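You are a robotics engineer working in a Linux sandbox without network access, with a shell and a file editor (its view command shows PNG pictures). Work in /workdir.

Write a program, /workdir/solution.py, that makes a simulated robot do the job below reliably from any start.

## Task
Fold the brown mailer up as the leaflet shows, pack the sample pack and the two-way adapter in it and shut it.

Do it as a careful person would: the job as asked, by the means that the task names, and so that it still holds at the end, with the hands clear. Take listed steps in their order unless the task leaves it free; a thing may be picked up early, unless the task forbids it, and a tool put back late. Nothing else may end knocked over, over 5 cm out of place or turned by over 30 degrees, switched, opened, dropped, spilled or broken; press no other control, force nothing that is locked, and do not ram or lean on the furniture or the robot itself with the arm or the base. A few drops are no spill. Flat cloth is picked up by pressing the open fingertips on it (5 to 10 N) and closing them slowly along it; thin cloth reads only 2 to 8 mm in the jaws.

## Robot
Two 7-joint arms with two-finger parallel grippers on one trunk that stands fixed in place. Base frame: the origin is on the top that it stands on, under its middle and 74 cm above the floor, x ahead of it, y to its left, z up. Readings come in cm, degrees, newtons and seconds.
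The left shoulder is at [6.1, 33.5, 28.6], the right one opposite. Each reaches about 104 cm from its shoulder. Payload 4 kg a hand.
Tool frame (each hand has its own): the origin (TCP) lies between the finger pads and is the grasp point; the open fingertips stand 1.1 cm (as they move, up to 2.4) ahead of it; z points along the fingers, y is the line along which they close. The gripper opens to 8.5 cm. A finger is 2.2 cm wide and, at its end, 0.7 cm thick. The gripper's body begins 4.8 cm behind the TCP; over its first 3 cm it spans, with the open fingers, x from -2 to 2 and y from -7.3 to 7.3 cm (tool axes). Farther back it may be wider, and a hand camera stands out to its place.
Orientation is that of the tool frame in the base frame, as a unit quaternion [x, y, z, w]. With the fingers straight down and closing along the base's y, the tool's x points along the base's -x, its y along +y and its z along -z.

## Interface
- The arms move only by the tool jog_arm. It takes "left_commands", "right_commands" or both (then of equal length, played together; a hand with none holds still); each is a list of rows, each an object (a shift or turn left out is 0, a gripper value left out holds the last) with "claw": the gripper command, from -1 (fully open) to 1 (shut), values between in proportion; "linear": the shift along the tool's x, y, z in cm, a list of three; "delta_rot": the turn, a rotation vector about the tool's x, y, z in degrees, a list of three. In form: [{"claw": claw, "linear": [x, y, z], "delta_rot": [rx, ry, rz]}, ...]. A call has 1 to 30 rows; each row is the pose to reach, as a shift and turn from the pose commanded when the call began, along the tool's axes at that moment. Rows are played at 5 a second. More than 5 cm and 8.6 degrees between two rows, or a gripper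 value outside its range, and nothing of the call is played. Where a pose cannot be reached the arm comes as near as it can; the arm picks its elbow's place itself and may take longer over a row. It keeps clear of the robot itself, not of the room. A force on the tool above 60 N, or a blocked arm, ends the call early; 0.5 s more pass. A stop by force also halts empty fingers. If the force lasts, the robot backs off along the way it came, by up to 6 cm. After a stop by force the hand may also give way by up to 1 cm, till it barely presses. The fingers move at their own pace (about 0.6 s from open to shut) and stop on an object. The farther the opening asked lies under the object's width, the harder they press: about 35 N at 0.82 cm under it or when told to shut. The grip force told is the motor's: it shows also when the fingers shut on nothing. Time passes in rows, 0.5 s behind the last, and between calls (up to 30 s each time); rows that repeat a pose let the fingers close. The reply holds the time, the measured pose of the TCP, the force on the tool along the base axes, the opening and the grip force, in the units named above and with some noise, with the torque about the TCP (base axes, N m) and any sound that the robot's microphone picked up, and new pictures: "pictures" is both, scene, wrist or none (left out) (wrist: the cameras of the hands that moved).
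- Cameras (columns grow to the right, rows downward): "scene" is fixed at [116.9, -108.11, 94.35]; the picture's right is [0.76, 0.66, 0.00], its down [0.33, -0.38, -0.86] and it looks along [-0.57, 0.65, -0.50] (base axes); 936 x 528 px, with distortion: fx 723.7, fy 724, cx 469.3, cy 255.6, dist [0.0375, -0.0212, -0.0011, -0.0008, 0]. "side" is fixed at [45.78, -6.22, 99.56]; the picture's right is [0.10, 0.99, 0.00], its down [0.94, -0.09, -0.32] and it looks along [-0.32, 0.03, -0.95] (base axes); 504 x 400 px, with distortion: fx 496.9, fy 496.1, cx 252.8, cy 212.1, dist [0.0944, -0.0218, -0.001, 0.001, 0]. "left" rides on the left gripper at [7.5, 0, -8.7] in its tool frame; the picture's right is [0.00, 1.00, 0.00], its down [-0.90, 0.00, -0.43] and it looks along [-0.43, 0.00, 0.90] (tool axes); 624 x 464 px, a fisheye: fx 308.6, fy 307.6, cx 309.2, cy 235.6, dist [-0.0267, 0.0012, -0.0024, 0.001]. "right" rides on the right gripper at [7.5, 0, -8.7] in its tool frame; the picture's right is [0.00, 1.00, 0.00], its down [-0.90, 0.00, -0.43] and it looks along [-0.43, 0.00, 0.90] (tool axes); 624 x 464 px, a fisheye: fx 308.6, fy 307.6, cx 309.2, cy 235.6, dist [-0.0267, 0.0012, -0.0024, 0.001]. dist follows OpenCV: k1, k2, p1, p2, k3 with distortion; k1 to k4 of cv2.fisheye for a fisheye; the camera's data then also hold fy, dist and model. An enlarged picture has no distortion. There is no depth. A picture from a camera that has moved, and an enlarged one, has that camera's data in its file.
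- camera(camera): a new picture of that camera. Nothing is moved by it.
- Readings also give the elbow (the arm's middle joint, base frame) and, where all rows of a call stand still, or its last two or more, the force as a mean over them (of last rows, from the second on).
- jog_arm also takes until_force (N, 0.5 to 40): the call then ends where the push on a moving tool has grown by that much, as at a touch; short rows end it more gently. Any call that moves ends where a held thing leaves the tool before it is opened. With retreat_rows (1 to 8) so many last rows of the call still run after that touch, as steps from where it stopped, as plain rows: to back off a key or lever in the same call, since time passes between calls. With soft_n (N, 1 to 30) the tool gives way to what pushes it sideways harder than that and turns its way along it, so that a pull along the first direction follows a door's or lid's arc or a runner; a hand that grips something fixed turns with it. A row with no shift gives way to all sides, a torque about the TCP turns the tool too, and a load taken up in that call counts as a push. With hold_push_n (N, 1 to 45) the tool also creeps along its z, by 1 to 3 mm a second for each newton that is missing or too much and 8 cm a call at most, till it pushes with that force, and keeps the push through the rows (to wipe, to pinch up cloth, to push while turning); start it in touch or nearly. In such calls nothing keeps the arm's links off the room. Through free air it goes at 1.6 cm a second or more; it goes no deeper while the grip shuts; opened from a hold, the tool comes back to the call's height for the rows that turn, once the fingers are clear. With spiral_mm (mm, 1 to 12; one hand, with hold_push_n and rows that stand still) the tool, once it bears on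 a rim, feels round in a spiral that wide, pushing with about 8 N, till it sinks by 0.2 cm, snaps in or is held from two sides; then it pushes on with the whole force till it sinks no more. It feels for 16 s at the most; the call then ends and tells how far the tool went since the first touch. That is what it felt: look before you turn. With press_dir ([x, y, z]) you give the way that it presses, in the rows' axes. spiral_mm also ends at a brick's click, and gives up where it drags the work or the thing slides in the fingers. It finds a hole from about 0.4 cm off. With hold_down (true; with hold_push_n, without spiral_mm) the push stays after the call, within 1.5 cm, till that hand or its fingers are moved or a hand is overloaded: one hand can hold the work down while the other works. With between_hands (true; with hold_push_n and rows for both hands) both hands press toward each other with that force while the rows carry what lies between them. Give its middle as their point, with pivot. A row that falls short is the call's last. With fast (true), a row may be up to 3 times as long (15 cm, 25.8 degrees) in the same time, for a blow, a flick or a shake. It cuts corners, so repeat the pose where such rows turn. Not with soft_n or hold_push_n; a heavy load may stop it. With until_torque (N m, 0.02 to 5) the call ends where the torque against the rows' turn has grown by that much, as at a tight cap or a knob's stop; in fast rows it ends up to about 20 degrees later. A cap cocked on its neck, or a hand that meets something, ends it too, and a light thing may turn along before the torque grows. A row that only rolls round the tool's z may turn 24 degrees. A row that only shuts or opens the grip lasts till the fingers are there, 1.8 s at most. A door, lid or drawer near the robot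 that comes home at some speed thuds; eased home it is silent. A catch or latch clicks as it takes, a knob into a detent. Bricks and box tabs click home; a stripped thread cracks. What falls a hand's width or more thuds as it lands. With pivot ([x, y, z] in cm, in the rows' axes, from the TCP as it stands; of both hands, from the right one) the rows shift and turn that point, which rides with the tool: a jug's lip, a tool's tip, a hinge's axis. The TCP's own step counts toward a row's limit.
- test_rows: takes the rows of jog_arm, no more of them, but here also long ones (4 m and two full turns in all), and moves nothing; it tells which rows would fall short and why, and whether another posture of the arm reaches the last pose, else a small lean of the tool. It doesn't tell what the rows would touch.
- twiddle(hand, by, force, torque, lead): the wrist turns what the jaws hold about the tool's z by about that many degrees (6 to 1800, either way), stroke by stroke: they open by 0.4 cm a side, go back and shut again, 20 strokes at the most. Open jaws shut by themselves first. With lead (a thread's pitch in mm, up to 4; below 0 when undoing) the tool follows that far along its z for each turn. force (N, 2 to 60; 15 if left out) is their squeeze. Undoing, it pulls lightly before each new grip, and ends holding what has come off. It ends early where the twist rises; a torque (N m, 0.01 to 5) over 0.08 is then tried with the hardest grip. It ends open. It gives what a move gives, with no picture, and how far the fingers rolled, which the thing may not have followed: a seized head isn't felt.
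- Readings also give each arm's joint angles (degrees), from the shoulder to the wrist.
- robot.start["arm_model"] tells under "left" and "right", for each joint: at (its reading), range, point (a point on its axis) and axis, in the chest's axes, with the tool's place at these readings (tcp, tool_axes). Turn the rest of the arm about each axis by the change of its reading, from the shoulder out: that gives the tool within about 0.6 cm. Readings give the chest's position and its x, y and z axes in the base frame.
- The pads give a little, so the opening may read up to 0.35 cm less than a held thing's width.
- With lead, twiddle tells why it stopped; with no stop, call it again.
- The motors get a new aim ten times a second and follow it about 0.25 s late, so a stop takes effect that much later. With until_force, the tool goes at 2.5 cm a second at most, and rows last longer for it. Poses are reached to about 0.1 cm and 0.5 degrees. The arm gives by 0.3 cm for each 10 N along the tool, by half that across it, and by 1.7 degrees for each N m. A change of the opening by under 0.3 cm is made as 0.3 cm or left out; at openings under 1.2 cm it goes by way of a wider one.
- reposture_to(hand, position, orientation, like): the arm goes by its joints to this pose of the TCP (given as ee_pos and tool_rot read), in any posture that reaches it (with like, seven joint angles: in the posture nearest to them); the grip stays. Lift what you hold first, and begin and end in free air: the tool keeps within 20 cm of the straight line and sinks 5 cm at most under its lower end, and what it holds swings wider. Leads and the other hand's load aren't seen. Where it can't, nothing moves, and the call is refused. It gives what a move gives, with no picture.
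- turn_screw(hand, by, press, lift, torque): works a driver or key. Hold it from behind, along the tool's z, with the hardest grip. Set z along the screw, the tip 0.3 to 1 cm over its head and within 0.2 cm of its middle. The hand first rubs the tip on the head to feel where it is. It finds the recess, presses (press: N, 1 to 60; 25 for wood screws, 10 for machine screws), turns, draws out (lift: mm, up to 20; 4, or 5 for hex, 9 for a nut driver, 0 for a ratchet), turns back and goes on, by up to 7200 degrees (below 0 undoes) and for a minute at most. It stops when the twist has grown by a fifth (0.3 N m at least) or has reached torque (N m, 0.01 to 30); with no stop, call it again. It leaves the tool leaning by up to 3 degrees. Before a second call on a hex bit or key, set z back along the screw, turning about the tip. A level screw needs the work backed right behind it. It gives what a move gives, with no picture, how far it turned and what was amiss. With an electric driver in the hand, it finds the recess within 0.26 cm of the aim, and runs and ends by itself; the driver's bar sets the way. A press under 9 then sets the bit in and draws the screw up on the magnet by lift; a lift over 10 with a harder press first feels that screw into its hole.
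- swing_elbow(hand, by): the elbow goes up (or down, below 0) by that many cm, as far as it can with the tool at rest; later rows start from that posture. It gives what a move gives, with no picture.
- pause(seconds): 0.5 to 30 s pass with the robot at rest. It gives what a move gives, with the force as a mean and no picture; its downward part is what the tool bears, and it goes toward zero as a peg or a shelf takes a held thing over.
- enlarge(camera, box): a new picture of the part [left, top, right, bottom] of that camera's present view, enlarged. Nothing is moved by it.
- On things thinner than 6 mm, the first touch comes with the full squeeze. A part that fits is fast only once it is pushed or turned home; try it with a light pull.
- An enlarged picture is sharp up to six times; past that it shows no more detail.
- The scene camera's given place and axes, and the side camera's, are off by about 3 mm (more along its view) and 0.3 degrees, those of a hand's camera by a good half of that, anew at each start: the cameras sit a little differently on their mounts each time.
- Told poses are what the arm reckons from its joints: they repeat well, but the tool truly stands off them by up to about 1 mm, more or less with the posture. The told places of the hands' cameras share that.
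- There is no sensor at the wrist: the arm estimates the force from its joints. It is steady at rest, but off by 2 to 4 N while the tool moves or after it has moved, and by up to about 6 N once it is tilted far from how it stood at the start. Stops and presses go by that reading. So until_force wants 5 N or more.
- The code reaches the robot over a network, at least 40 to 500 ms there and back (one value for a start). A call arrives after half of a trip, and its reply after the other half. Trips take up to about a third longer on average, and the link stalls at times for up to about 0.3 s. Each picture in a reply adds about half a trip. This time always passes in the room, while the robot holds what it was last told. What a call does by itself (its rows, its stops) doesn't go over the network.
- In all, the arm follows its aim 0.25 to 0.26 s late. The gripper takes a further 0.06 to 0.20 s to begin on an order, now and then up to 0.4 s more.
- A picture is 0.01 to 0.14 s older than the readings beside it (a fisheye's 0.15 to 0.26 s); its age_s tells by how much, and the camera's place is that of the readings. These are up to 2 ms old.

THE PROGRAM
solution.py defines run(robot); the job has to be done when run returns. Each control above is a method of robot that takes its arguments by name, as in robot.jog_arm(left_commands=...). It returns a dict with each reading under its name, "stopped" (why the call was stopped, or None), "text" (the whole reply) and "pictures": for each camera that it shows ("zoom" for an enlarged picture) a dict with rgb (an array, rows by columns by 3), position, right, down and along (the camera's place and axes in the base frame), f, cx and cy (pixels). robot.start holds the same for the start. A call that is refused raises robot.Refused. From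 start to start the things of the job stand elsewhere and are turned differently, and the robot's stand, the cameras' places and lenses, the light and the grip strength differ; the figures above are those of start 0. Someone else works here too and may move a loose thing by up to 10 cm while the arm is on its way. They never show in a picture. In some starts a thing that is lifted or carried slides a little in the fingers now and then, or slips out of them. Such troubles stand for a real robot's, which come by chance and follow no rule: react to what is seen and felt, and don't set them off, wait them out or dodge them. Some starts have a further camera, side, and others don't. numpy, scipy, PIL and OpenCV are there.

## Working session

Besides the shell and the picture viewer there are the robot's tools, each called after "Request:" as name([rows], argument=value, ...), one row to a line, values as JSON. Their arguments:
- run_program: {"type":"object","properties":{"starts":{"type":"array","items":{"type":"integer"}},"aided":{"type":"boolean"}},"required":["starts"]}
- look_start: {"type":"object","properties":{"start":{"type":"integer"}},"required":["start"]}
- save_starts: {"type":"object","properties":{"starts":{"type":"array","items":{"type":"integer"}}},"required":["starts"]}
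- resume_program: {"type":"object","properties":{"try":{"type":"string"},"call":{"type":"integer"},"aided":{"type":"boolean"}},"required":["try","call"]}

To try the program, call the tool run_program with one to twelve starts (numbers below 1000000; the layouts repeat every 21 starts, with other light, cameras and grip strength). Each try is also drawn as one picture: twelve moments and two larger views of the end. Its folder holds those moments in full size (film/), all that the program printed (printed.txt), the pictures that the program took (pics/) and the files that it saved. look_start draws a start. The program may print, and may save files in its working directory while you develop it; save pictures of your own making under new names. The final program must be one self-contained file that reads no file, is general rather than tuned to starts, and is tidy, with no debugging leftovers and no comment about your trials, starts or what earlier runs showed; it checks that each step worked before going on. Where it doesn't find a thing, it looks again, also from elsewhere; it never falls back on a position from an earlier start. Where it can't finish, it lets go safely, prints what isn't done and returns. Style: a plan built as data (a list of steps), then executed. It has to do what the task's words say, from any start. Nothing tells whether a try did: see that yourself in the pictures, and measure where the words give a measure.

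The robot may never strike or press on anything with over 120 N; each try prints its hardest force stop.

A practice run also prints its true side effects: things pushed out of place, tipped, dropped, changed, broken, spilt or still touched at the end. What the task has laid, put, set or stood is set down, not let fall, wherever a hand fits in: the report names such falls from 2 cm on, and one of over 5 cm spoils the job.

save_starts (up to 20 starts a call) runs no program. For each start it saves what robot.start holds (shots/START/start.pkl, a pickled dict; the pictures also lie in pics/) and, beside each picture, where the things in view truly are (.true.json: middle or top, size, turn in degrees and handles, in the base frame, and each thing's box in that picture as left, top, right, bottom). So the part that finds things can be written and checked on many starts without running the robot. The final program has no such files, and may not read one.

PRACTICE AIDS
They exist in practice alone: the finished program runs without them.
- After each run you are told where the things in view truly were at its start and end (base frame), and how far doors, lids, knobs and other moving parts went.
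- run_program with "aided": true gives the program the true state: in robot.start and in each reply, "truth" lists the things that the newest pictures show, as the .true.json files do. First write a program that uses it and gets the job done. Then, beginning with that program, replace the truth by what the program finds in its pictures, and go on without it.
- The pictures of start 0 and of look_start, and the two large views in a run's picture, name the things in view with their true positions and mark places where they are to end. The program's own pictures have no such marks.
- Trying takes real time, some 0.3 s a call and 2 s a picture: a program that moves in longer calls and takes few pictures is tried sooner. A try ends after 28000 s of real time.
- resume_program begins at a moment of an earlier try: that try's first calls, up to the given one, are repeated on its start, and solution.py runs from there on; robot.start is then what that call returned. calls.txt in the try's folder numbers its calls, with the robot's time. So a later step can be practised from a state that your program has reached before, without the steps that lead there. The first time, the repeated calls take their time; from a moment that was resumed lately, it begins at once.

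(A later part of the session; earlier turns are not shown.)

```bash
cd /workdir && cat src/a_head.py src/c_mot.py
```

```text
"""Folds a roll-end mailer, packs a sample pack and an adapter in it and shuts it.

Lengths are in cm, angles in degrees, forces in N. A hand is +1 (left) or -1 (right).
The mailer's frame has x along its floor and y toward its lid.
"""
import copy
import re
from collections import namedtuple
from itertools import product

import cv2
import numpy as np
from scipy.spatial import cKDTree
from scipy.spatial.distance import cdist
from scipy.spatial.transform import Rotation

LEFT, RIGHT = 1, -1
HANDS = (LEFT, RIGHT)
HAND_NAME = {LEFT: "left", RIGHT: "right"}


class Failed(Exception):
    """A step did not do what it should."""


def require(condition, complaint):
    if not condition:
        raise Failed(complaint)


# ---------------------------------------------------------------- geometry

def sin(angle):
    return np.sin(np.radians(angle))


def cos(angle):
    return np.cos(np.radians(angle))


def wrap(angle):
    return (angle + 180) % 360 - 180


def heading(angle):
    return np.array([cos(angle), sin(angle)])


def bearing(vector):
    return np.degrees(np.arctan2(vector[1], vector[0]))


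def unit(vectors):
    return vectors / (np.linalg.norm(vectors, axis=-1, keepdims=True) + 1e-12)


def turn(rotvec):
    return Rotation.from_rotvec(np.radians(rotvec)).as_matrix()


def rigid(rotation, shift):
    frame = np.eye(4)
    frame[:3, :3], frame[:3, 3] = rotation, shift
    return frame


def moved(frame, points):
    return np.asarray(points) @ frame[:3, :3].T + frame[:3, 3]


def lifted(points, z):
    return np.c_[points, np.full(len(points), z)]


def grid(xs, ys):
    return np.stack(np.meshgrid(xs, ys, indexing="ij"), -1).reshape(-1, 2)


def rectangle(x0, x1, y0, y1):
    return [(x0, y0), (x1, y0), (x1, y1), (x0, y1)]


def symmetric(half):
    return half + [(-x, y) for x, y in half[::-1]]


def shoulder(hand):
    return np.array([6.0, 33.0 * hand, 28.6])


class Eyes:
    """Takes pictures and keeps the corrections of the cameras' places."""

    def __init__(self, robot, arms):
        self.robot, self.arms = robot, arms
        self.cameras = ["left", "right", "scene"]
        self.mounts = {name: np.zeros(6) for name in self.cameras}

    def views(self, cameras=None):
        return [View(name, self.robot.camera(camera=name)["pictures"][name], self.mounts[name],
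                     robot_balls(self.arms.reading, name)) for name in cameras or self.cameras]


# ---------------------------------------------------------------- moving
# A pose is [x, y, z of the fingertips, bearing of the hand's camera, lean toward x, lean toward y, opening].

UPPER_ARM, FOREARM = 42.08, 31.43
EASY_POSTURE = [0, 15, 0, 90, 0, 75, 0]


def pose(x, y, z, facing=0., lean=(0., 0.), opening=0.):
    return np.array([x, y, z, facing, *lean, opening], float)


def tool_axes(p):
    return turn([-p[5], p[4], 0]) @ turn([0, 0, p[3]]) @ np.diag([1., -1, -1])


def finger_reach(opening):
    """How far the fingertips stand ahead of the TCP."""
    return np.sqrt(32.5 - (max(opening, 0) / 2 - .6) ** 2) - 3.27


def frame_of(p):
    axes = tool_axes(p)
    return rigid(axes, p[:3] - finger_reach(p[6]) * axes[:, 2])


def pose_of(frame, like):
    """The pose with this tool frame, with the opening and the winding of the pose `like`."""
    top = -frame[:3, 2]
    lean = unit(top[:2]) * np.degrees(np.arctan2(np.hypot(*top[:2]), top[2]))
    facing = bearing(turn([lean[1], -lean[0], 0]) @ frame[:3, 0])
    tip = frame[:3, 3] - finger_reach(like[6]) * top
    return pose(*tip, like[3] + wrap(facing - like[3]), lean, like[6])


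def shifted(p, shift):
    return np.r_[p[:3] + shift, p[3:]]


def raised(p, height):
    return shifted(p, [0, 0, height])


def withdrawn(p, distance):
    return shifted(p, -distance * tool_axes(p)[:, 2])


def opened(p, opening):
    return np.r_[p[:6], opening]


def swung(p, point, rotvec):
    rotation = turn(rotvec)
    return pose_of(rigid(rotation, point - rotation @ point) @ frame_of(p), p)


def by_corner(p):
    """Raises a leaning hand so that the fingertips' lowest corner is at the pose's height."""
    axes = tool_axes(p)
    return raised(p, 1.1 * abs(axes[2, 0]) + (.75 + p[6] / 2) * abs(axes[2, 1]))


def wrist(p):
    lean = np.hypot(*p[4:6])
    return p[:3] + (30.95 + finger_reach(p[6])) * np.r_[unit(p[4:6]) * sin(lean), cos(lean)]


def elbow(hand, p):
    """Where the elbow is when it points upward."""
    way = wrist(p) - shoulder(hand)
    span, way = np.linalg.norm(way), unit(way)
    along = (UPPER_ARM ** 2 - FOREARM ** 2 + span ** 2) / (2 * span)
    return shoulder(hand) + along * way + np.sqrt(max(UPPER_ARM ** 2 - along ** 2, 0)) * unit([0, 0, 1] - way[2] * way)


def cramp(hand, p):
    """How much nearer to its shoulder the wrist would be than the elbow allows."""
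    return 25.3 - np.linalg.norm(wrist(p) - shoulder(hand))


def winding(hand, p):
    """About how far the last joint is turned from its middle."""
    return p[3] - bearing(wrist(p) - shoulder(hand))


def eased(hand, p, way=None):
    """Leans the hand that way, or else away from its shoulder, until the arm is not cramped."""
    p, way = p.copy(), unit((p[:3] - shoulder(hand))[:2]) if way is None else way
    while cramp(hand, p) > 0 and np.hypot(*p[4:6]) < 70:
        p[4:6] += .5 * way
    return p


class Arms:
    """Moves the hands along lists of poses."""

    def __init__(self, robot):
        self.robot, self.reading, self.aim, self.clicks = robot, robot.start, {}, 0
        for hand, name in HAND_NAME.items():
            outward = bearing(self.reading[name + "_ee_pos"] - shoulder(hand))
            self.aim[hand] = pose(0, 0, 0, outward - hand * self.reading[name + "_joint angles"][6],
                                  opening=min(self.width(hand), 8.5))
        self.settle(HANDS)

    def width(self, hand):
        return self.reading[HAND_NAME[hand] + "_width"]

    def force(self, hand):
        return np.array(self.reading[HAND_NAME[hand] + "_contact_force"])

    def measured(self, hand):
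        return pose_of(tool_frame(self.reading, hand), self.aim[hand])

    def settle(self, hands):
        self.aim.update({hand: self.measured(hand) for hand in hands})

    def rows(self, paths, step):
        """Cuts the paths into rows short enough for the arms, played together."""
        paths = {hand: path if isinstance(path, list) else [path] for hand, path in paths.items()}
        rows, last = [], self.aim
        for i in range(max(map(len, paths.values()))):
            goal = {hand: path[min(i, len(path) - 1)] for hand, path in paths.items()}
            changes = [goal[hand] - last[hand] for hand in paths]
            count = int(np.ceil(max(
                max((np.linalg.norm(d[:3]) + .042 * np.hypot(*d[4:6]) + .3 * abs(d[6])) / step,
                    (abs(d[3]) + np.hypot(*d[4:6])) / 8.3, 1) for d in changes)))
            rows += [{hand: last[hand] + d * (k + 1) / count for hand, d in zip(paths, changes)}
                     for k in range(count)]
            last = goal
        return rows

    def commands(self, rows):
        commands = {}
        for hand in rows[0]:
            undo, rotvec, listed = np.linalg.inv(frame_of(self.aim[hand])), np.zeros(3), []
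            for row in rows:
                step = undo @ frame_of(row[hand])
                short = np.degrees(Rotation.from_matrix(step[:3, :3]).as_rotvec())
                rotvec = min(short, short - 360 * unit(short), key=lambda way: np.linalg.norm(way - rotvec))
                listed.append({"linear": step[:3, 3].tolist(), "delta_rot": rotvec.tolist(),
                               "claw": float(np.clip(1 - row[hand][6] / 4.25, -1, 1))})
            commands[HAND_NAME[hand] + "_commands"] = listed
        return commands

    def move(self, paths, step=4.5, dwell=0, holding=False, slack=.9, **options):
        """Plays the paths, past rows that fall short by less than `slack`.

        Returns False where a touch that was asked for ended them.
        """
        rows = self.rows(paths, step)
        rows += rows[-1:] * dwell
        for _ in range(25):
            count = 30 if all(abs(row[h] - self.aim[h])[3:6].sum() < 170 for row in rows[:30] for h in row) else 19
            batch, rows = rows[:count], rows[count:]
            self.reading = self.robot.jog_arm(**self.commands(batch), **options)
            self.aim.update(batch[-1])
            stopped, text = self.reading["stopped"], self.reading["text"]
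            short = re.search(r"out of reach.*?row (\d+).*?short by ([\d.]+) cm", text)
            self.clicks += text.count("click")
            if stopped or short or "hold_push_n" in options:
                self.settle(paths)
            if stopped and "as was asked" in text:
                return False
            if short:
                require(float(short[2]) < slack, "an arm fell short")
                rows = batch[int(short[1]):] + rows
            elif stopped:
                require("left the tool" in text and not holding, str(stopped))
                rows = batch[int(re.search(r"stopped in row (\d+)", text)[1]):] + rows or batch[-1:]
            if not rows:
                return True
            if stopped or short:
                rows = self.rows({hand: [row[hand] for row in rows] for hand in paths}, max(step, 1.5 * slack))
        raise Failed("an arm does not get on")

    def uncramped(self, paths, step):
        rows = self.rows(paths, step)
        return {hand: [eased(hand, row[hand]) for row in rows] for hand in paths}

    def travel(self, paths, step=4.4, **options):
        """Moves through free air, leaning away from the shoulder where the way passes near it."""
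        self.move(self.uncramped(paths, step), slack=2.5, **options)
        self.settle(paths)

    def reaches(self, hand, path):
        """Whether the arm can follow the path from where it is."""
        rows = self.rows(self.uncramped({hand: path}, 6), 12)
        rows = rows[::-1 - len(rows) // 30][::-1]
        try:
            return "fall short" not in self.robot.test_rows(**self.commands(rows))["text"]
        except self.robot.Refused:
            return False

    def press(self, hand, force, path=None, rows=3):
        """Presses straight down, along the path if there is one, and keeps pressing until the hand is moved."""
        down = tool_axes(self.aim[hand]).T @ [0, 0, -1]
        self.move({hand: path or self.aim[hand]}, step=1.2, dwell=rows,
                  hold_push_n=force, hold_down=True, press_dir=down.tolist())

    def rise(self, hand, height):
        self.move({hand: raised(self.aim[hand], height)})
        self.settle([hand])

    def lift_elbow(self, hand):
        self.reading = self.robot.swing_elbow(hand=HAND_NAME[hand], by=25)

    def is_tangled(self, hand):
        """Whether the arm's elbow is bent over backward or turned far from pointing up."""
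        joints = self.reading[HAND_NAME[hand] + "_joint angles"]
        return joints[1] < 0 or abs(joints[2]) > 55

    def reposture(self, hand):
        tool = frame_of(self.aim[hand])
        self.reading = self.robot.reposture_to(
            hand=HAND_NAME[hand], position=tool[:3, 3].tolist(), like=EASY_POSTURE,
            orientation=Rotation.from_matrix(tool[:3, :3]).as_quat().tolist())
        self.settle([hand])

    def wait(self, seconds):
        self.reading = self.robot.pause(seconds=seconds)
```

```bash
cd /workdir && cat src/b_vis.py
```

```text
# ---------------------------------------------------------------- the things' shapes and colours

def ramp(value, low, high):
    return np.clip((value - low) / (high - low), 0, 1)


def tints(rgb):
    """Brightness, red over blue and green over both, the last two as shares of the whole."""
    red, green, blue = np.moveaxis(rgb, -1, 0)
    total = red + green + blue + 15
    return total / 3, (red - blue) / total, (green - (red + blue) / 2) / total


def is_card(rgb):
    light, warm, green = tints(rgb)
    return ramp(warm, .05, .10) * ramp(green, -.04, -.02) * ramp(green, .07, .05) * ramp(light, 30, 45)


def is_blue(rgb):
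    light, warm, green = tints(rgb)
    return ramp(warm, -.10, -.18) * ramp(green, .07, .04) * ramp(light, 25, 40)


def is_white(rgb):
    light, warm, green = tints(rgb)
    return ramp(light, 105, 150) * ramp(abs(warm), .10, .07) * ramp(abs(green), .06, .04)


def is_table(rgb):
    light, warm, green = tints(rgb)
    return ramp(light, 150, 120) * ramp(abs(warm), .10, .07) * ramp(abs(green), .05, .03)


class Part:
    """A convex prism; with a parent, it turns up about a hinge that runs across `outward`."""

    def __init__(self, outline, top=.3, bottom=0., parent=None, hinge=(0, 0), outward=(1, 0)):
        corners = cv2.convexHull(np.float32(outline))[:, 0].astype(float)
        sides = np.roll(corners, -1, 0) - corners
        normals = unit(sides[:, ::-1] * [1, -1])
        self.parent, self.corners = parent, corners
        self.hinge, self.axis = np.r_[hinge, .15], np.array([outward[1], -outward[0], 0])
        self.normals = np.r_[lifted(normals, 0), [[0, 0, 1], [0, 0, -1]]]
        self.offsets = np.r_[(normals * corners).sum(1), top, -bottom]
        lines = [(np.r_[a, z], np.r_[b, 0]) for a, b in zip(corners, sides) for z in (bottom, top)]
        lines += [(np.r_[a, bottom], np.array([0, 0, top - bottom])) for a in corners]
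        rim = [(a + b * (k + .5) / n, unit(b)) for a, b in lines
               for n in [int(np.linalg.norm(b) / .7)] for k in range(n)]
        self.rim, self.tangents = map(np.array, zip(*rim))
        face = lifted(grid(*[np.arange(a + .6, b, 1.1) for a, b in zip(corners.min(0), corners.max(0))]), top)
        self.face = face[(face @ self.normals[:-2].T < self.offsets[:-2] - .35).all(1)]

    def hit(self, origin, rays, limit):
        speed, room = rays @ self.normals.T, self.offsets - self.normals @ origin
        with np.errstate(divide="ignore", invalid="ignore"):
            reach = room / speed
        enter = np.where(speed < 0, reach, 0).max(1)
        leave = np.where(speed >= 0, reach, np.inf).min(1)
        return enter < np.minimum(leave, limit)


def mailer_parts():
    parts = {
        "floor": Part(rectangle(-9.33, 9.33, -5.9, 5.9)),
        "front": Part(rectangle(-9, 9, -12.2, -5.9), parent="floor", hinge=(0, -5.9), outward=(0, -1)),
        "back": Part(rectangle(-9, 9, 5.9, 12.2), parent="floor", hinge=(0, 5.9), outward=(0, 1)),
        "lid": Part(rectangle(-8.25, 8.25, 12.2, 23.63), parent="back", hinge=(0, 12.2), outward=(0, 1)),
        "tuck": Part(symmetric([(7.75, 23.63), (7.75, 27.35), (7.16, 28.76), (5.75, 29.35)]),
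                     parent="lid", hinge=(0, 23.63), outward=(0, 1)),
    }
    ear = [(9, 6.2), (14.1, 6.2), (14.4, 6.5), (14.4, 10.4), (11.95, 11.75), (9, 12.03)]
    wing = [(8.25, 23.05), (13.6, 21.1), (13.6, 17.4), (12.05, 14.74), (10.67, 13.4), (9.28, 12.6), (8.25, 12.43)]
    for h in HANDS:
        for name, outline, parent, hinge in (
                ("front ear", [(x, -y) for x, y in ear], "front", 9),
                ("back ear", ear, "back", 9),
                ("wing", wing, "lid", 8.25),
                ("outer", rectangle(9.33, 15.63, -6.1, 6.1), "floor", 9.33),
                ("ridge", rectangle(15.63, 16.3, -5.9, 5.9), ("outer", h), 15.63),
                ("inner", [(16.3, -5.63), (22.45, -5.35), (22.45, 5.35), (16.3, 5.63)], ("ridge", h), 16.3)):
            parts[name, h] = Part([(h * x, y) for x, y in outline],
                                  parent=parent, hinge=(h * hinge, 0), outward=(h, 0))
    return parts


class Thing:
    """A shape with a colour. Its state holds its place and the angle of each hinge."""

    def __init__(self, name, parts, colour):
        self.name, self.parts, self.colour = name, parts, colour
        self.state = dict.fromkeys(["x", "y", "z", "yaw", "pitch"] + [k for k in parts if parts[k].parent], 0.)

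    def __getitem__(self, key):
        return self.state[key]

    def varied(self, changes):
        other = copy.copy(self)
        other.state = {**self.state, **changes}
        return other

    def at(self, x, y, yaw):
        return self.varied({"x": x, "y": y, "yaw": yaw})

    @property
    def centre(self):
        return np.array([self["x"], self["y"]])

    def frames(self):
        rotation = turn([0, 0, self["yaw"]]) @ turn([0, self["pitch"], 0])
        frames = {None: rigid(rotation, [self["x"], self["y"], self["z"]])}
        for key, part in self.parts.items():
            swing = turn(part.axis * self.state.get(key, 0))
            frames[key] = frames[part.parent] @ rigid(swing, part.hinge - swing @ part.hinge)
        return frames

    def points(self, kind, keys=None):
        frames = self.frames()
        return np.concatenate([moved(frames[k], getattr(self.parts[k], kind)) for k in keys or self.parts])

    def tangents(self):
        frames = self.frames()
        return np.concatenate([p.tangents @ frames[k][:3, :3].T for k, p in self.parts.items()])

    def hit(self, origin, targets, limit=np.inf):
        """Whether the rays from the origin through the targets meet the thing; the targets are at 1."""
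        frames, found = self.frames(), np.zeros(len(targets), bool)
        for key, part in self.parts.items():
            rotation, shift = frames[key][:3, :3], frames[key][:3, 3]
            found |= part.hit((origin - shift) @ rotation, (targets - origin) @ rotation, limit)
        return found

    def branch(self, key):
        """The part and all that hang on it."""
        return [key] + [k for child, p in self.parts.items() if p.parent == key for k in self.branch(child)]


# ---------------------------------------------------------------- seeing

TABLE_GREY = 58


class View:
    """One picture with its camera, corrected by `mount`, and the balls that stand for the robot in it."""

    def __init__(self, name, picture, mount, balls):
        self.name, self.picture, self.balls = name, picture, balls
        self.rgb = picture["rgb"].astype(np.float32)
        self.screens = []
        self.place(mount)
        if name == "scene":
            self.brighten()

    def brighten(self):
        """Brings an underexposed picture up to the table's usual grey."""
        table = lifted(grid(np.arange(6, 28), np.arange(-48, 49, 2)), 0)
        table = table[self.sees(table)]
        grey = np.percentile(self.colours(table).mean(1), 35) if len(table) > 50 else TABLE_GREY
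        if grey < .7 * TABLE_GREY:
            self.rgb *= TABLE_GREY / max(grey, 8)

    def past(self, screen):
        """The same view, blind to what a known thing hides."""
        other = copy.copy(self)
        other.screens = self.screens + [screen]
        return other

    def place(self, mount):
        axes = np.array([self.picture[k] for k in ("right", "down", "along")])
        self.origin = self.picture["position"] + mount[:3] @ axes
        self.axes = turn(mount[3:]).T @ axes

    def pixels(self, points):
        lens = self.picture
        x, y, z = np.moveaxis((points - self.origin) @ self.axes.T, -1, 0)
        k = lens.get("dist")
        if lens.get("model") == "fisheye":
            radius = np.hypot(x, y) + 1e-9
            angle = np.minimum(np.arctan2(radius, z), 1.5)
            scale = angle * np.polyval([*k[3::-1], 1], angle ** 2) / radius
            a, b = x * scale, y * scale
        else:
            a, b = np.clip([x, y] / np.maximum(z, 1e-3), -1.2, 1.2)
            if k is not None:
                r2 = a * a + b * b
                scale = np.polyval([k[4], k[1], k[0], 1], r2)
                a, b = (a * scale + 2 * k[2] * a * b + k[3] * (r2 + 2 * a * a),
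                        b * scale + 2 * k[3] * a * b + k[2] * (r2 + 2 * b * b))
        return lens["f"] * a + lens["cx"], lens.get("fy", lens["f"]) * b + lens["cy"]

    def colours(self, points):
        u, v = (np.float32(c).reshape(len(points), -1) for c in self.pixels(points))
        return cv2.remap(self.rgb, u, v, cv2.INTER_LINEAR).reshape(points.shape)

    def sees(self, points):
        """Whether the points are in the picture and not behind the robot."""
        u, v = self.pixels(points)
        rows, columns = self.rgb.shape[:2]
        seen = (u > 6) & (u < columns - 7) & (v > 6) & (v < rows - 7)
        if self.picture.get("model") == "fisheye":
            seen &= np.hypot(u - columns / 2, v - rows / 2) < .48 * columns
        rays, centres = points[seen] - self.origin, self.balls[:, :3] - self.origin
        along = unit(rays) @ centres.T
        nearest = np.clip(along, 0, np.linalg.norm(rays, axis=1)[:, None])
        misses = (centres ** 2).sum(1) - 2 * nearest * along + nearest ** 2
        seen[seen] = (misses > self.balls[:, 3] ** 2).all(1)
        for screen in self.screens:
            seen[seen] = ~screen.hit(self.origin, points[seen], .98)
        return seen

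    def outline(self, thing):
        """The visible points of the thing's silhouette: their indices, places and outward normals."""
        points = thing.points("rim")
        index = np.flatnonzero(self.sees(points))
        points = points[index]
        normals = unit(np.cross(points - self.origin, thing.tangents()[index]))
        normals[thing.hit(self.origin, points + .03 * normals)] *= -1
        keep = thing.hit(self.origin, points - .25 * normals)
        for distance in (.03, .35, .7):
            keep &= ~thing.hit(self.origin, points + distance * normals)
        return index[keep], points[keep], normals[keep]

    def edges(self, thing, reach):
        """For each silhouette point, how far out the picture shows the edge, and how surely."""
        index, points, normals = self.outline(thing)
        if len(index) < 4:
            return index[:0], points[:0], normals[:0], np.zeros(0), np.zeros(0)
        pixel = np.linalg.norm(points - self.origin, axis=1) / self.picture["f"]
        count = int(min(reach / np.median(pixel), 40)) + 6
        offsets = np.arange(-count, count + 1) * pixel[:, None]
        colours = self.colours(points[:, None] + offsets[..., None] * normals[:, None])
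        inside = cv2.blur(thing.colour(cv2.blur(colours, (3, 1))), (2, 1))
        gate = inside[:, 2:-5] * (1 - inside[:, 6:-1])
        slope = np.linalg.norm(colours[:, 2:] - colours[:, :-2], axis=-1)
        merit = gate * slope[:, 3:-2] / (1 + (offsets[:, 4:-3] / reach) ** 2)
        rows, best = np.arange(len(index)), merit.argmax(1)
        around = np.stack([slope[rows, best + 3 + k] for k in range(-2, 3)], 1) ** 2 + 1e-6
        offset = offsets[rows, best + 4] + pixel * (around @ np.arange(-2, 3)) / around.sum(1)
        return index, points, normals, offset, gate[rows, best] * ramp(slope[rows, best + 3], 5, 20)


def evidence(views, colour, points):
    """For each point: in how many views it has the colour, and in how many it plainly has not."""
    has, lacks = np.zeros((2, len(points)))
    for view in views:
        seen = view.sees(points)
        if seen.any():
            match = colour(view.colours(points[seen]))
            has[seen] += match
            lacks[seen] += 1 - match
    return has, lacks


def search(thing, views, xs, ys, yaws, ring=False, keep=1):
    """The places, on a grid of 1 cm, where the thing's colour best fills its shape."""
    shape = thing.at(0, 0, 0)
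    inner = shape.points("face")
    inner = inner[::1 + len(inner) // 400]
    outer = np.zeros((0, 3))
    if ring:
        outer = grid(np.arange(-30, 31), np.arange(-30, 35)).astype(float)
        gap = np.linalg.norm(outer[:, None] - shape.points("rim")[:, :2], axis=-1).min(1)
        outer = lifted(outer, inner[:, 2].min() * .7)
        outer = outer[(gap > 1.5) & (gap < 2.6) & ~shape.hit(np.array([0, 0, 1e4]), outer)]
    points, signs = np.r_[inner, outer], np.r_[np.ones(len(inner)), -np.ones(len(outer))]
    margin = int(np.linalg.norm(points[:, :2], axis=1).max()) + 2
    xs, ys = (np.arange(int(a) - margin, int(b) + margin + 1) for a, b in (xs, ys))
    levels, layers = np.round(points[:, 2] / 1.5), []
    for level in np.unique(levels):
        for sign in np.unique(signs[levels == level]):
            chosen = points[(levels == level) & (signs == sign)]
            has, lacks = evidence(views, thing.colour, lifted(grid(xs, ys), chosen[:, 2].mean()))
            worth = has - 1.5 * lacks if sign > 0 else .3 * lacks - has
            layers.append((chosen[:, :2], np.float32(worth / (has + lacks + 1)).reshape(len(xs), len(ys))))
    scores = []
    for yaw in yaws:
        score = 0
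        for chosen, worth in layers:
            kernel = np.zeros((2 * margin + 1,) * 2, np.float32)
            cells = np.round(chosen @ turn([0, 0, yaw])[:2, :2].T).astype(int) + margin
            np.add.at(kernel, tuple(cells.T), 1)
            score = score + cv2.matchTemplate(worth, kernel, cv2.TM_CCORR)
        scores.append(score)
    scores, found = np.array(scores), []
    for _ in range(keep):
        k, i, j = np.unravel_index(scores.argmax(), scores.shape)
        found.append(thing.at(xs[margin + i], ys[margin + j], yaws[k]))
        scores[:, max(i - 5, 0):i + 6, max(j - 5, 0):j + 6] = -np.inf
    return found


def fit(thing, views, doubts, mounts=None, reaches=(2, 1.2, .7, .4, .3)):
    """Pulls the thing's silhouette onto the edges in the pictures.

    `doubts` names the free entries of its state with how far each may be off. With `mounts`,
    the cameras' corrections are found as well and written there.
    """
    keys, names = list(doubts), sorted({view.name for view in views})
    spreads = [doubts[k] for k in keys]
    for name in names:
        size = (1 if name in HAND_NAME.values() else 2) * (.17 if mounts else .04)
        spreads += [size] * 6
    prior = np.diag(np.array(spreads, float) ** -2)
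    start, change = thing, np.zeros(len(spreads))
    for reach in reaches:
        rim = thing.points("rim")
        motion = np.stack([thing.varied({k: thing[k] + .01}).points("rim") - rim for k in keys], -1) / .01
        rows, targets, weights = [], [], []
        for view in views:
            index, points, normals, offset, sure = view.edges(thing, reach)
            row = np.zeros((len(index), len(spreads)))
            row[:, :len(keys)] = np.einsum("pi,pik->pk", normals, motion[index])
            first = len(keys) + 6 * names.index(view.name)
            row[:, first:first + 3] = -normals @ view.axes.T
            row[:, first + 3:first + 6] = -np.radians(np.cross(points - view.origin, normals) @ view.axes.T)
            pixel = np.linalg.norm(points - view.origin, axis=1) / view.picture["f"]
            rows.append(row), targets.append(offset), weights.append(sure / (.1 ** 2 + pixel ** 2))
        rows, targets, weights = np.concatenate(rows), np.concatenate(targets), np.concatenate(weights)
        step = np.zeros(len(spreads))
        for scale in np.array([1, .5, .3, .3]) * reach:
            weighted = rows.T * weights / (1 + ((targets - rows @ step) / scale) ** 2) ** 2
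            step = np.linalg.solve(weighted @ rows + prior, weighted @ targets - prior @ change)
        if not mounts:
            step[len(keys):] = 0
        change += step
        thing = start.varied({k: start[k] + change[i] for i, k in enumerate(keys)})
        if mounts:
            for i, name in enumerate(names):
                mounts[name] = mounts[name] + step[len(keys) + 6 * i:][:6]
            for view in views:
                view.place(mounts[view.name])
    return thing


def support(thing, views):
    """The share of the thing's visible silhouette that the pictures bear out."""
    found = [view.edges(thing, .4)[3:] for view in views]
    offset, sure = (np.concatenate(column) for column in zip(*found))
    return np.sum((sure > .4) & (abs(offset) < .3)) / (len(sure) + 8)


def credit(item, views):
    """How well a block stands out in the pictures: by its edges, its own colour and another one all round it."""
    rim = item.points("rim")
    around = rim + 1.6 * lifted(unit(rim[:, :2] - item.centre), 0)
    around[:, 2] = item["z"]
    has, lacks = evidence(views, item.colour, item.points("face"))
    stray, bare = evidence([view.past(item) for view in views], item.colour, around)
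    return (support(item, views) ** .5 * ramp(has.sum() / (has + lacks + .05).sum(), .4, .75)
            * ramp(stray.sum() / (stray + bare + .02).sum(), .3, .1) * ramp((bare > .5).mean(), .25, .65))


def likeliest(thing, views, choices, keys):
    """Of several variations of the thing's state, the one whose parts `keys` best explain the pictures."""
    options = [thing.varied(choice) for choice in choices]
    points = np.concatenate([option.points("face", keys) for option in options])
    points = points[::1 + len(points) // 2500]
    scores = np.zeros(len(options))
    for view in views:
        seen = points[view.sees(points)]
        if len(seen):
            match = 2 * thing.colour(view.colours(seen)) - 1
            scores += [match @ option.hit(view.origin, seen) for option in options]
    return options[np.flatnonzero(scores >= scores.max() - 2)[0]]


def chain(points, radius):
    """Balls (x, y, z, radius) that cover a line through the points."""
    pieces = [np.linspace(a, b, 2 + int(np.linalg.norm(np.subtract(a, b)) / radius))
              for a, b in zip(points, points[1:])]
    return lifted(np.concatenate(pieces), radius)


def tool_frame(reading, hand):
    name = HAND_NAME[hand]
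    return rigid(Rotation.from_quat(reading[name + "_tool_rot"]).as_matrix(), reading[name + "_ee_pos"])


def hand_balls(tool, opening, with_camera=True):
    balls = [chain(moved(tool, [(0, 0, -31), (0, 0, -16)]), 5.2)]
    for side in (1, -1):
        finger = [(0, side * (opening / 2 + .5), 1.2), (0, side * (opening / 2 + 1), -2), (0, side * 5.3, -6)]
        balls += [chain(moved(tool, finger), 1.7), chain(moved(tool, [(0, side * 2, -7), (0, side * 2, -13)]), 3.8)]
    if with_camera:
        balls.append(chain(moved(tool, [(7.5, -3.5, -10.5), (7.5, 3.5, -10.5), (-4, 0, -11)]), 2.8))
    return np.concatenate(balls)


def robot_balls(reading, camera):
    balls = [chain([(0, 0, 2), (0, 0, 10)], 5.5), chain([(0, 0, 10), (0, 0, 90)], 2.5)]
    for hand, name in HAND_NAME.items():
        tool = tool_frame(reading, hand)
        joints = [shoulder(hand) * [1, 1, 0], shoulder(hand), reading[name + "_elbow"], moved(tool, (0, 0, -31))]
        balls += [chain(joints, 5.6), hand_balls(tool, reading[name + "_width"], camera != name)]
    return np.concatenate(balls)
```

```bash
cd /workdir && cat src/d_job.py src/h_plan.py src/z_dbg.py
```

```text
# ---------------------------------------------------------------- what is known of the job

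WALL, FLOOR_TOP, ITEM_TOP = 6.3, .3, 1.9
ROOM_BEFORE_LEAFLET = 14
PLACE_DOUBTS = {"x": 1.5, "y": 1.5, "yaw": 5}


def looks_of(block):
    """The block as a whole and, as its sides may lie in deep shade, its top alone."""
    top = copy.copy(block)
    top.parts = {"body": Part(block.parts["body"].corners, ITEM_TOP, ITEM_TOP - .2)}
    return block, top


class Job:
    def __init__(self, robot):
        self.arms = Arms(robot)
        self.eyes = Eyes(robot, self.arms)
        self.box = Thing("mailer", mailer_parts(), is_card)
        self.items = {
            "sample pack": Thing("sample pack", {"body": Part(rectangle(-4.5, 4.5, -2.5, 2.5), ITEM_TOP)}, is_blue),
            "adapter": Thing("adapter", {"body": Part(rectangle(-2.7, 2.7, -2, 2), ITEM_TOP)}, is_white)}
        self.found = set()
        self.folds = {}
        self.holds = dict.fromkeys(HANDS)
        self.edge = self.table_end = self.backdrop = None
        self.lead = RIGHT
        self.views, self.overview = [], []

    def fitted(self, guess, **changes):
        doubts = {**PLACE_DOUBTS, **dict.fromkeys(self.folds, 4)}
        return fit(guess, self.views, doubts, **changes)

    def look(self):
        """Finds the mailer anew, folded as far as the job has come."""
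        self.views = self.eyes.views()
        guess = self.box.varied(self.folds)
        box = self.fitted(guess)
        if support(box, self.views) < .6:
            around = [(c - 15, c + 15) for c in guess.centre]
            others = search(guess, self.views, *around, guess["yaw"] + np.arange(-48, 49, 4), keep=2)
            box = max([box] + [self.fitted(other) for other in others], key=lambda b: support(b, self.views))
        require(support(box, self.views) > .35, "the mailer does not look as it should")
        self.box = box
        return box

    def angle(self, key, choices):
        """Looks how far a hinge is folded. The expected angle comes first among the choices."""
        self.folds[key] = choices[0]
        self.look()
        box = likeliest(self.box, self.views, [{key: a} for a in choices], self.box.branch(key))
        self.folds[key] = box[key]
        self.box = self.fitted(box)
        self.folds[key] = self.box[key]
        return self.box[key]

    def sight(self, name, views, near=None, least=.72):
        """Looks for an item in the views, near a place or all over the table."""
        views = [view.past(self.box) for view in views]
        known = self.items[name].varied({"z": 0, "pitch": 0})
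        spans = [(-8, self.table_end + 1), (-56, 56)] if near is None else [(c - 13, c + 13) for c in near]
        guesses = search(known, views, *spans, np.arange(0, 180, 10), True, 8 if near is None else 3)
        items = [fit(shape, views, {"x": 2, "y": 2, "yaw": 20}, reaches=(1.2, .8, .5, .4, .3))
                 for guess in [known] * (name in self.found) + guesses for shape in looks_of(guess)]
        credits = [credit(item, views) + .2 * (name in self.found and np.linalg.norm(item.centre - known.centre) < 1)
                   for item in items]
        if max(credits) < least:
            return None
        self.items[name] = known.varied(items[np.argmax(credits)].state)
        self.found.add(name)
        return self.items[name]


def at(box, hand, x, y, z, facing=0., lean_x=0., lean_y=0., opening=0.):
    """A pose given in the mailer's frame, mirrored for the right hand."""
    rotation = turn([0, 0, box["yaw"]])[:2, :2]
    return pose(*(box.centre + rotation @ [hand * x, y]), z, box["yaw"] - 90 + hand * facing,
                rotation @ [hand * lean_x, lean_y], opening)


def head_on(box):
    """The mailer's frame, turned half round if the lid points away from the robot."""
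    return box.varied({"yaw": box["yaw"] % 180})


def front_of(box):
    return heading(box["yaw"] - 90)


def within_reach(box, hand, *place, **hand_pose):
    """As `at`, leaning toward the mailer's front as far as the arm needs, with z at the lowest corner."""
    return by_corner(eased(hand, at(box, hand, *place, **hand_pose), front_of(box)))


def hover(job, hand):
    return pose(max(job.box["x"] + 2, 30), job.box["y"] + 18 * hand, 17, 70 * hand, opening=8.5)


def clear(job, *hands):
    """Lifts empty hands off the work, to where their cameras see it."""
    arms, paths = job.arms, {}
    for hand in hands:
        if job.holds[hand] == "press":
            arms.rise(hand, 3)
        job.holds[hand] = None
        paths[hand] = [raised(arms.aim[hand], max(12 - arms.aim[hand][2], 0)), hover(job, hand)]
    arms.travel(paths)


def press_floor(job, hand, x, y, lean, force):
    def spot():
        return within_reach(head_on(job.box), hand, x, y, FLOOR_TOP + .3, lean_x=lean)
    job.arms.travel({hand: [raised(job.arms.aim[hand], max(12 - job.arms.aim[hand][2], 0)), raised(spot(), 11)]})
    job.look()
    job.arms.travel({hand: [raised(spot(), 11), spot()]})
    job.holds[hand] = "press"
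    job.arms.press(hand, force)
    job.look()
    if np.linalg.norm((spot() - job.arms.aim[hand])[:2]) > 1.5:
        clear(job, hand)
        raise Failed("the mailer has moved")


def hold_floor(job, hand, x=4.2, y=1.2, lean=13.):
    """This hand holds the floor down, the other is free, and the mailer's place is fresh."""
    if job.holds[-hand]:
        clear(job, -hand)
    if job.holds[hand] == "press":
        job.look()
    else:
        press_floor(job, hand, x, y, lean, 40)


def pinch(job, hand, p, thickness, what):
    job.holds[hand] = what
    job.arms.move({hand: opened(p, 0)}, step=.5, dwell=2)
    check_pinch(job, hand, thickness)


def check_pinch(job, hand, thickness):
    require(-.2 < job.arms.width(hand) - thickness < .4, f"the {job.holds[hand]} is not between the fingers")


def let_go(job, hand, opening=3., distance=7.):
    arms = job.arms
    arms.move({hand: opened(arms.aim[hand], opening)}, step=.5, dwell=1)
    job.holds[hand] = None
    arms.travel({hand: withdrawn(arms.aim[hand], distance)})


# ---------------------------------------------------------------- finding everything

def table_end(views, y):
    """How far ahead of the robot the bare table ends."""
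    xs = np.arange(12, 70, .2)
    points = lifted(grid(xs, y + np.arange(-25, 26)), 0)
    table, other = evidence(views, is_table, points)
    card = evidence(views, is_card, points)[0]
    return xs[np.cumsum((table - other + card).reshape(len(xs), -1).sum(1)).argmax()]


def survey(job):
    """Looks from several sides, with the flat blank as the cameras' calibration target.

    The lid points to the leaflet. Where that is ahead, the work is kept short of it as of a table's edge.
    """
    arms, eyes = job.arms, job.eyes
    everywhere = (-5, 55), (-40, 40), np.arange(-180, 180, 4)
    middle = search(job.box, eyes.views(), *everywhere, ring=True)[0]["y"] / 2
    eyes.mounts = {name: np.zeros(6) for name in eyes.cameras}
    views = []
    for facing, apart in ((-90, 18), (0, 24), (90, 14)):
        arms.travel({h: pose(33, middle + h * apart, 24, h * facing, opening=8.5) for h in HANDS})
        views += eyes.views(eyes.cameras if facing >= 0 else eyes.cameras[:2])
    box = search(job.box, views, *everywhere, ring=True)[0]
    box = fit(box, views, {"x": 3, "y": 3, "yaw": 8}, eyes.mounts, reaches=(2, 1.5, 1, .7, .4, .3, .3))
    require(min(support(box, views[:2]), support(box, views[-4:])) > .6, "the flat mailer is not found")
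    job.box, job.overview = box.varied({"yaw": wrap(box["yaw"] - 90) + 90}), views
    job.edge = job.table_end = table_end(views, box["y"])
    if sin(box["yaw"]) < 0:
        job.backdrop, job.edge = job.table_end, job.table_end - ROOM_BEFORE_LEAFLET
        job.lead = RIGHT if box["y"] > 0 else LEFT
    for name in job.items:
        job.sight(name, views)
    clear(job, *HANDS)


# ---------------------------------------------------------------- the plan

Step = namedtuple("Step", "what action arguments tries needed", defaults=[True])
LEAD, OTHER = "lead hand", "other hand"

PLAN = [
    Step("find the mailer", survey, (), 3),
    Step("stand a back ear up as a handle", raise_handle, (LEAD,), 3),
    Step("turn the mailer round", turn_round, (LEAD,), 3),
    Step("lay the sample pack out of the way", make_room, ("sample pack", False), 3, needed=False),
    Step("lay the adapter out of the way", make_room, ("adapter", False), 3, needed=False),
    Step("fold the front wall up", raise_front, (), 4),
    Step("slide the mailer out to the work place", carry_blank, (), 4),
    Step("lay the sample pack within reach", make_room, ("sample pack", True), 3, needed=False),
    Step("lay the adapter within reach", make_room, ("adapter", True), 3, needed=False),
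    Step("fold the first front ear in", fold_front_ear, (OTHER,), 3),
    Step("fold the first back ear in", fold_back_ear, (OTHER,), 4),
    Step("fold the second front ear in", fold_front_ear, (LEAD,), 3),
    Step("fold the second back ear in", fold_back_ear, (LEAD,), 4),
    Step("set the front wall upright", true_front, (LEAD,), 2),
    Step("fold the back wall up", raise_back, (LEAD,), 4),
    Step("bring the mailer before the robot", centre_box, (LEAD,), 3),
    Step("roll the first side wall in", roll_side, (LEAD,), 4),
    Step("change hands", take_wall, (LEAD,), 2),
    Step("roll the second side wall in", roll_side, (OTHER,), 4),
    Step("set the box back from the table's edge", set_box_back, (LEAD,), 3),
    Step("pack the sample pack", pack, ("sample pack",), 6),
    Step("pack the adapter", pack, ("adapter",), 6),
    Step("fold the lid's wings in", fold_wings, (OTHER,), 1),
    Step("crease the tuck flap", crease_tuck, (OTHER,), 2),
    Step("shut the lid", shut_lid, (OTHER,), 2),
]


def steadies(job, hand):
    """Whether the hand keeps the half-folded mailer in shape."""
    return job.holds[hand] == "press" or job.holds[hand] in ("back ear", "side wall") and .1 < job.arms.width(hand) < 1.4


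def back_off(job, hands):
    """Lets go of whatever the hands hold and takes them clear of the work."""
    for hand in sorted(hands, key=lambda h: job.arms.aim[h][2]):
        try:
            if job.holds[hand] in job.items:
                put_down(job, hand)
            elif job.holds[hand] not in (None, "press"):
                let_go(job, hand, min(job.arms.width(hand) + 2.5, 8.5))
            retire(job, [hand])
        except (Failed, job.arms.robot.Refused) as trouble:
            print(f"The {HAND_NAME[hand]} hand could not back off: {trouble}.")


def carry_out(job, step):
    for _ in range(step.tries):
        hands = {LEAD: job.lead, OTHER: -job.lead}
        try:
            untangle(job)
            step.action(job, *[hands.get(argument, argument) for argument in step.arguments])
            return True
        except (Failed, job.arms.robot.Refused) as trouble:
            print(f"Trouble with '{step.what}': {trouble}.")
            back_off(job, [hand for hand in HANDS if not steadies(job, hand)])
    back_off(job, HANDS)
    return False


def run(robot):
    job = Job(robot)
    for number, step in enumerate(PLAN):
        if not carry_out(job, step) and step.needed:
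            print("Not done: " + "; ".join(left.what for left in PLAN[number:]) + ".")
            return
    print("The mailer is folded, packed and shut.")

# ======== DEV WRAPPER
import pickle, sys, builtins, time
_L=open('log.txt','w');_T={};_S={'n':0,'look':0,'shown':{},'low':99,'job':None}
def log(*a): _L.write(' '.join(map(str,a))+'\n');_L.flush()
def print(*a): builtins.print(*a);log('!!',*a)
_K={'front':'front wall','back':'back wall','lid':'lid','tuck':'tuck flap','outer':'outer wall','ridge':'wall top','inner':'inner wall','wing':'lid wing','front ear':'front ear','back ear':'back ear'}
def _tn(k): return _K[k] if isinstance(k,str) else ('right ' if k[1]>0 else 'left ')+_K[k[0]]
def _sn(k): return {'front':'fw','back':'bw','lid':'lid','tuck':'tk'}[k] if isinstance(k,str) else {'outer':'O','ridge':'T','inner':'I','wing':'W','front ear':'fe','back ear':'be'}[k[0]]+('L' if k[1]>0 else 'R')
def _who():
    f=sys._getframe(2);n=[]
    while f and f.f_code.co_name!='carry_out':
        if f.f_code.co_name not in('move','travel','call','<listcomp>','views','_look','<lambda>','act'): n.append(f.f_code.co_name)
        f=f.f_back
    return '<'.join(n[:2])
def _changes():
    out=[]
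    for k in _S['job'].box.parts:
        t=_T.get(_tn(k)) if k!='floor' else None
        if t and abs(t['now']-_S['shown'].get(k,0))>1.5: _S['shown'][k]=t['now'];out.append(f"{_sn(k)}={t['now']:.0f}")
    for n in ('brown mailer','sample pack','two-way adapter'):
        if n in _T:
            t=_T[n];v=np.r_[t['centre'],t['yaw']/8,t['tilt']/8]
            if np.abs(v-_S['shown'].get(n,0)).max()>.15: _S['shown'][n]=v;out.append(f"{n[0]}@{t['centre']} {t['yaw']:.0f}/{t['tilt']}".replace(', ',','))
    for n in _T:
        if 'hinge' not in _T[n] and 'now' not in _T[n] and n in('leaflet','masking tape','marker pen'):
            v=np.r_[_T[n]['centre']];o=_S['shown'].setdefault(n,v)
            if np.abs(v-o).max()>.35: _S['shown'][n]=v;out.append(f"MOVED {n}{v}")
    return ' '.join(out)
class _Spy:
    def __init__(s,r): s._r=r;s.start=r.start;s.Refused=r.Refused;s.note(r.start)
    def note(s,r):
        for t in r.get('truth') or []: _T[t['name'].replace('brown mailer ','')]=t
    def __getattr__(s,name):
        def call(**kw):
            _S['n']+=1;r=getattr(s._r,name)(**kw);s.note(r);_S['t']=r.get('clock',_S.get('t',0))
            if name=='test_rows' and 'fall short' in r['text']: log('. test',r['text'][:4],re.search(r'\(row.*?;.*?;',r['text']+'(row;;')[0][:90])
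            if name=='jog_arm':
                ex=[l[:230] for l in r['text'].split('\n') if not l.startswith(('clock','left_','right_','chest','stops so far')) and 'joints allow' not in l]
                f=lambda v:','.join('%.0f'%x for x in v)
                F=[f"{n[0].upper()}F({f(r[n+'_contact_force'])})w{r[n+'_width']:.1f}" for n in('left','right') if n+'_commands' in kw and np.linalg.norm(r[n+'_contact_force'])>5.5 and 'hold_push_n' not in kw]
                low=[f"{n}elbow({f(r[n+'_elbow'])})" for n in('left','right') if n+'_commands' in kw and r[n+'_elbow'][2]<33]
                ch=_changes()
                if ex or F or ch or low: log('*' if [e for e in ex if 'left the tool' not in e and 'click' not in e] or low or 'MOVED' in ch else '.',f"#{_S['n']} t{r['clock']:.0f}",_who(),*F,*low,ch,*[e if 'left the tool' not in e else 'LEFT' for e in ex])
            return r
        return call
def _err(job):
    t=_T.get('brown mailer');b=job.box
    if not t: return 'at %.1f,%.1f,%.1f '%(b['x'],b['y'],b['yaw'])+' '.join(f"{_sn(k)}={b[k]:.0f}" for k in job.folds)
    e=b.centre-t['centre'][:2]
    return 'err %.2f,%.2f,%.1f '%(*e,wrap(b['yaw']-t['yaw']))+' '.join(f"{_sn(k)}{b[k]-_T[_tn(k)]['now']:+.0f}" for k in job.folds if _tn(k) in _T and abs(b[k]-_T[_tn(k)]['now'])>2.5)
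def _dump(job,tag):
    _S['look']+=1
    pickle.dump(dict(tag=tag,views=[(v.name,{**v.picture,'rgb':cv2.imencode('.png',v.picture['rgb'])[1]},v.balls) for v in job.views],mounts=job.eyes.mounts,box=job.box.state,folds=dict(job.folds),truth=dict(_T),items={k:v.state for k,v in job.items.items()}),open('look%03d.pkl'%_S['look'],'wb'))
_look0=Job.look
def _look(job):
    try: return _look0(job)
    finally: _dump(job,_who());log('L',f"{_S['look']} #{_S['n']}",_who(),'s%.2f'%support(job.box,job.views),_err(job))
Job.look=_look
_angle0=Job.angle
def _angle(job,key,ch):
    a=_angle0(job,key,ch);log('A',_sn(key),'%.1f'%a,'true',_T.get(_tn(key),{}).get('now'));return a
Job.angle=_angle
_sight0=Job.sight
def _sight(job,name,views,near=None,**k):
    it=_sight0(job,name,views,near,**k);t=_T.get({'adapter':'two-way adapter'}.get(name,name));keep=job.views;job.views=views;_dump(job,'sight '+name);job.views=keep
    log('I',_S['look'],name,it and '%.1f,%.1f,%.0f s%.2f'%(it['x'],it['y'],it['yaw'],support(it,views)),'true',t and (t['centre'],t['yaw']));return it
Job.sight=_sight
_cg0=choose_grasp
def choose_grasp(job,item,leans,dest):
    t=time.time();c=_cg0(job,item,leans,dest);log('G',item.name,c and (c[0].hand,round(c[0].facing),c[0].lean,c[1][:4].round().tolist()),'%.0fs'%(time.time()-t));return c
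def _state(job): return dict(box=job.box.state,folds=dict(job.folds),holds=dict(job.holds),edge=job.edge,table_end=job.table_end,backdrop=job.backdrop,lead=job.lead,mounts=job.eyes.mounts,cameras=job.eyes.cameras,found=set(job.found),items={k:v.state for k,v in job.items.items()},aim={h:job.arms.aim[h].tolist() for h in HANDS},n=_S['n'])
_co0=carry_out
def carry_out(job,step):
    log('==',PLAN.index(step),step.what,[np.round(job.arms.reading[n+'_joint angles'][:3]).astype(int).tolist() for n in('left','right')],f"#{_S['n']} t{_S.get('t',0):.0f}");pickle.dump(_state(job),open('state%02d.pkl'%PLAN.index(step),'wb'))
    ok=_co0(job,step)
    if step is PLAN[0]: job.views=job.overview;_dump(job,'survey')
    if step is PLAN[0]: log('E %.1f'%(job.edge or 0),_err(job))
    return ok
def run(robot):
    job=_S['job']=Job(_Spy(robot))
    if NOSIDE: job.eyes.cameras=job.eyes.cameras[:3]
    if RESUME:
        s=RESUME;job.box.state=s['box'];job.folds=s['folds'];job.holds=s['holds'];job.edge=s['edge'];job.table_end=s.get('table_end',s['edge']);job.backdrop=s.get('backdrop');job.lead=s['lead'];job.eyes.mounts={k:np.array(v) for k,v in s['mounts'].items()};job.found=s['found'];_S['n']=s['n']
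        for k,v in s['items'].items(): job.items[k].state=v
        job.arms.aim={h:np.array(v) for h,v in s['aim'].items()}
    for step in PLAN[FIRST:LAST]:
        if not carry_out(job,step) and step.needed: log('FAILED',step.what);break
    else: log('DONE',f"t{_S.get('t',0):.0f}")
    log('END',_changes())
```

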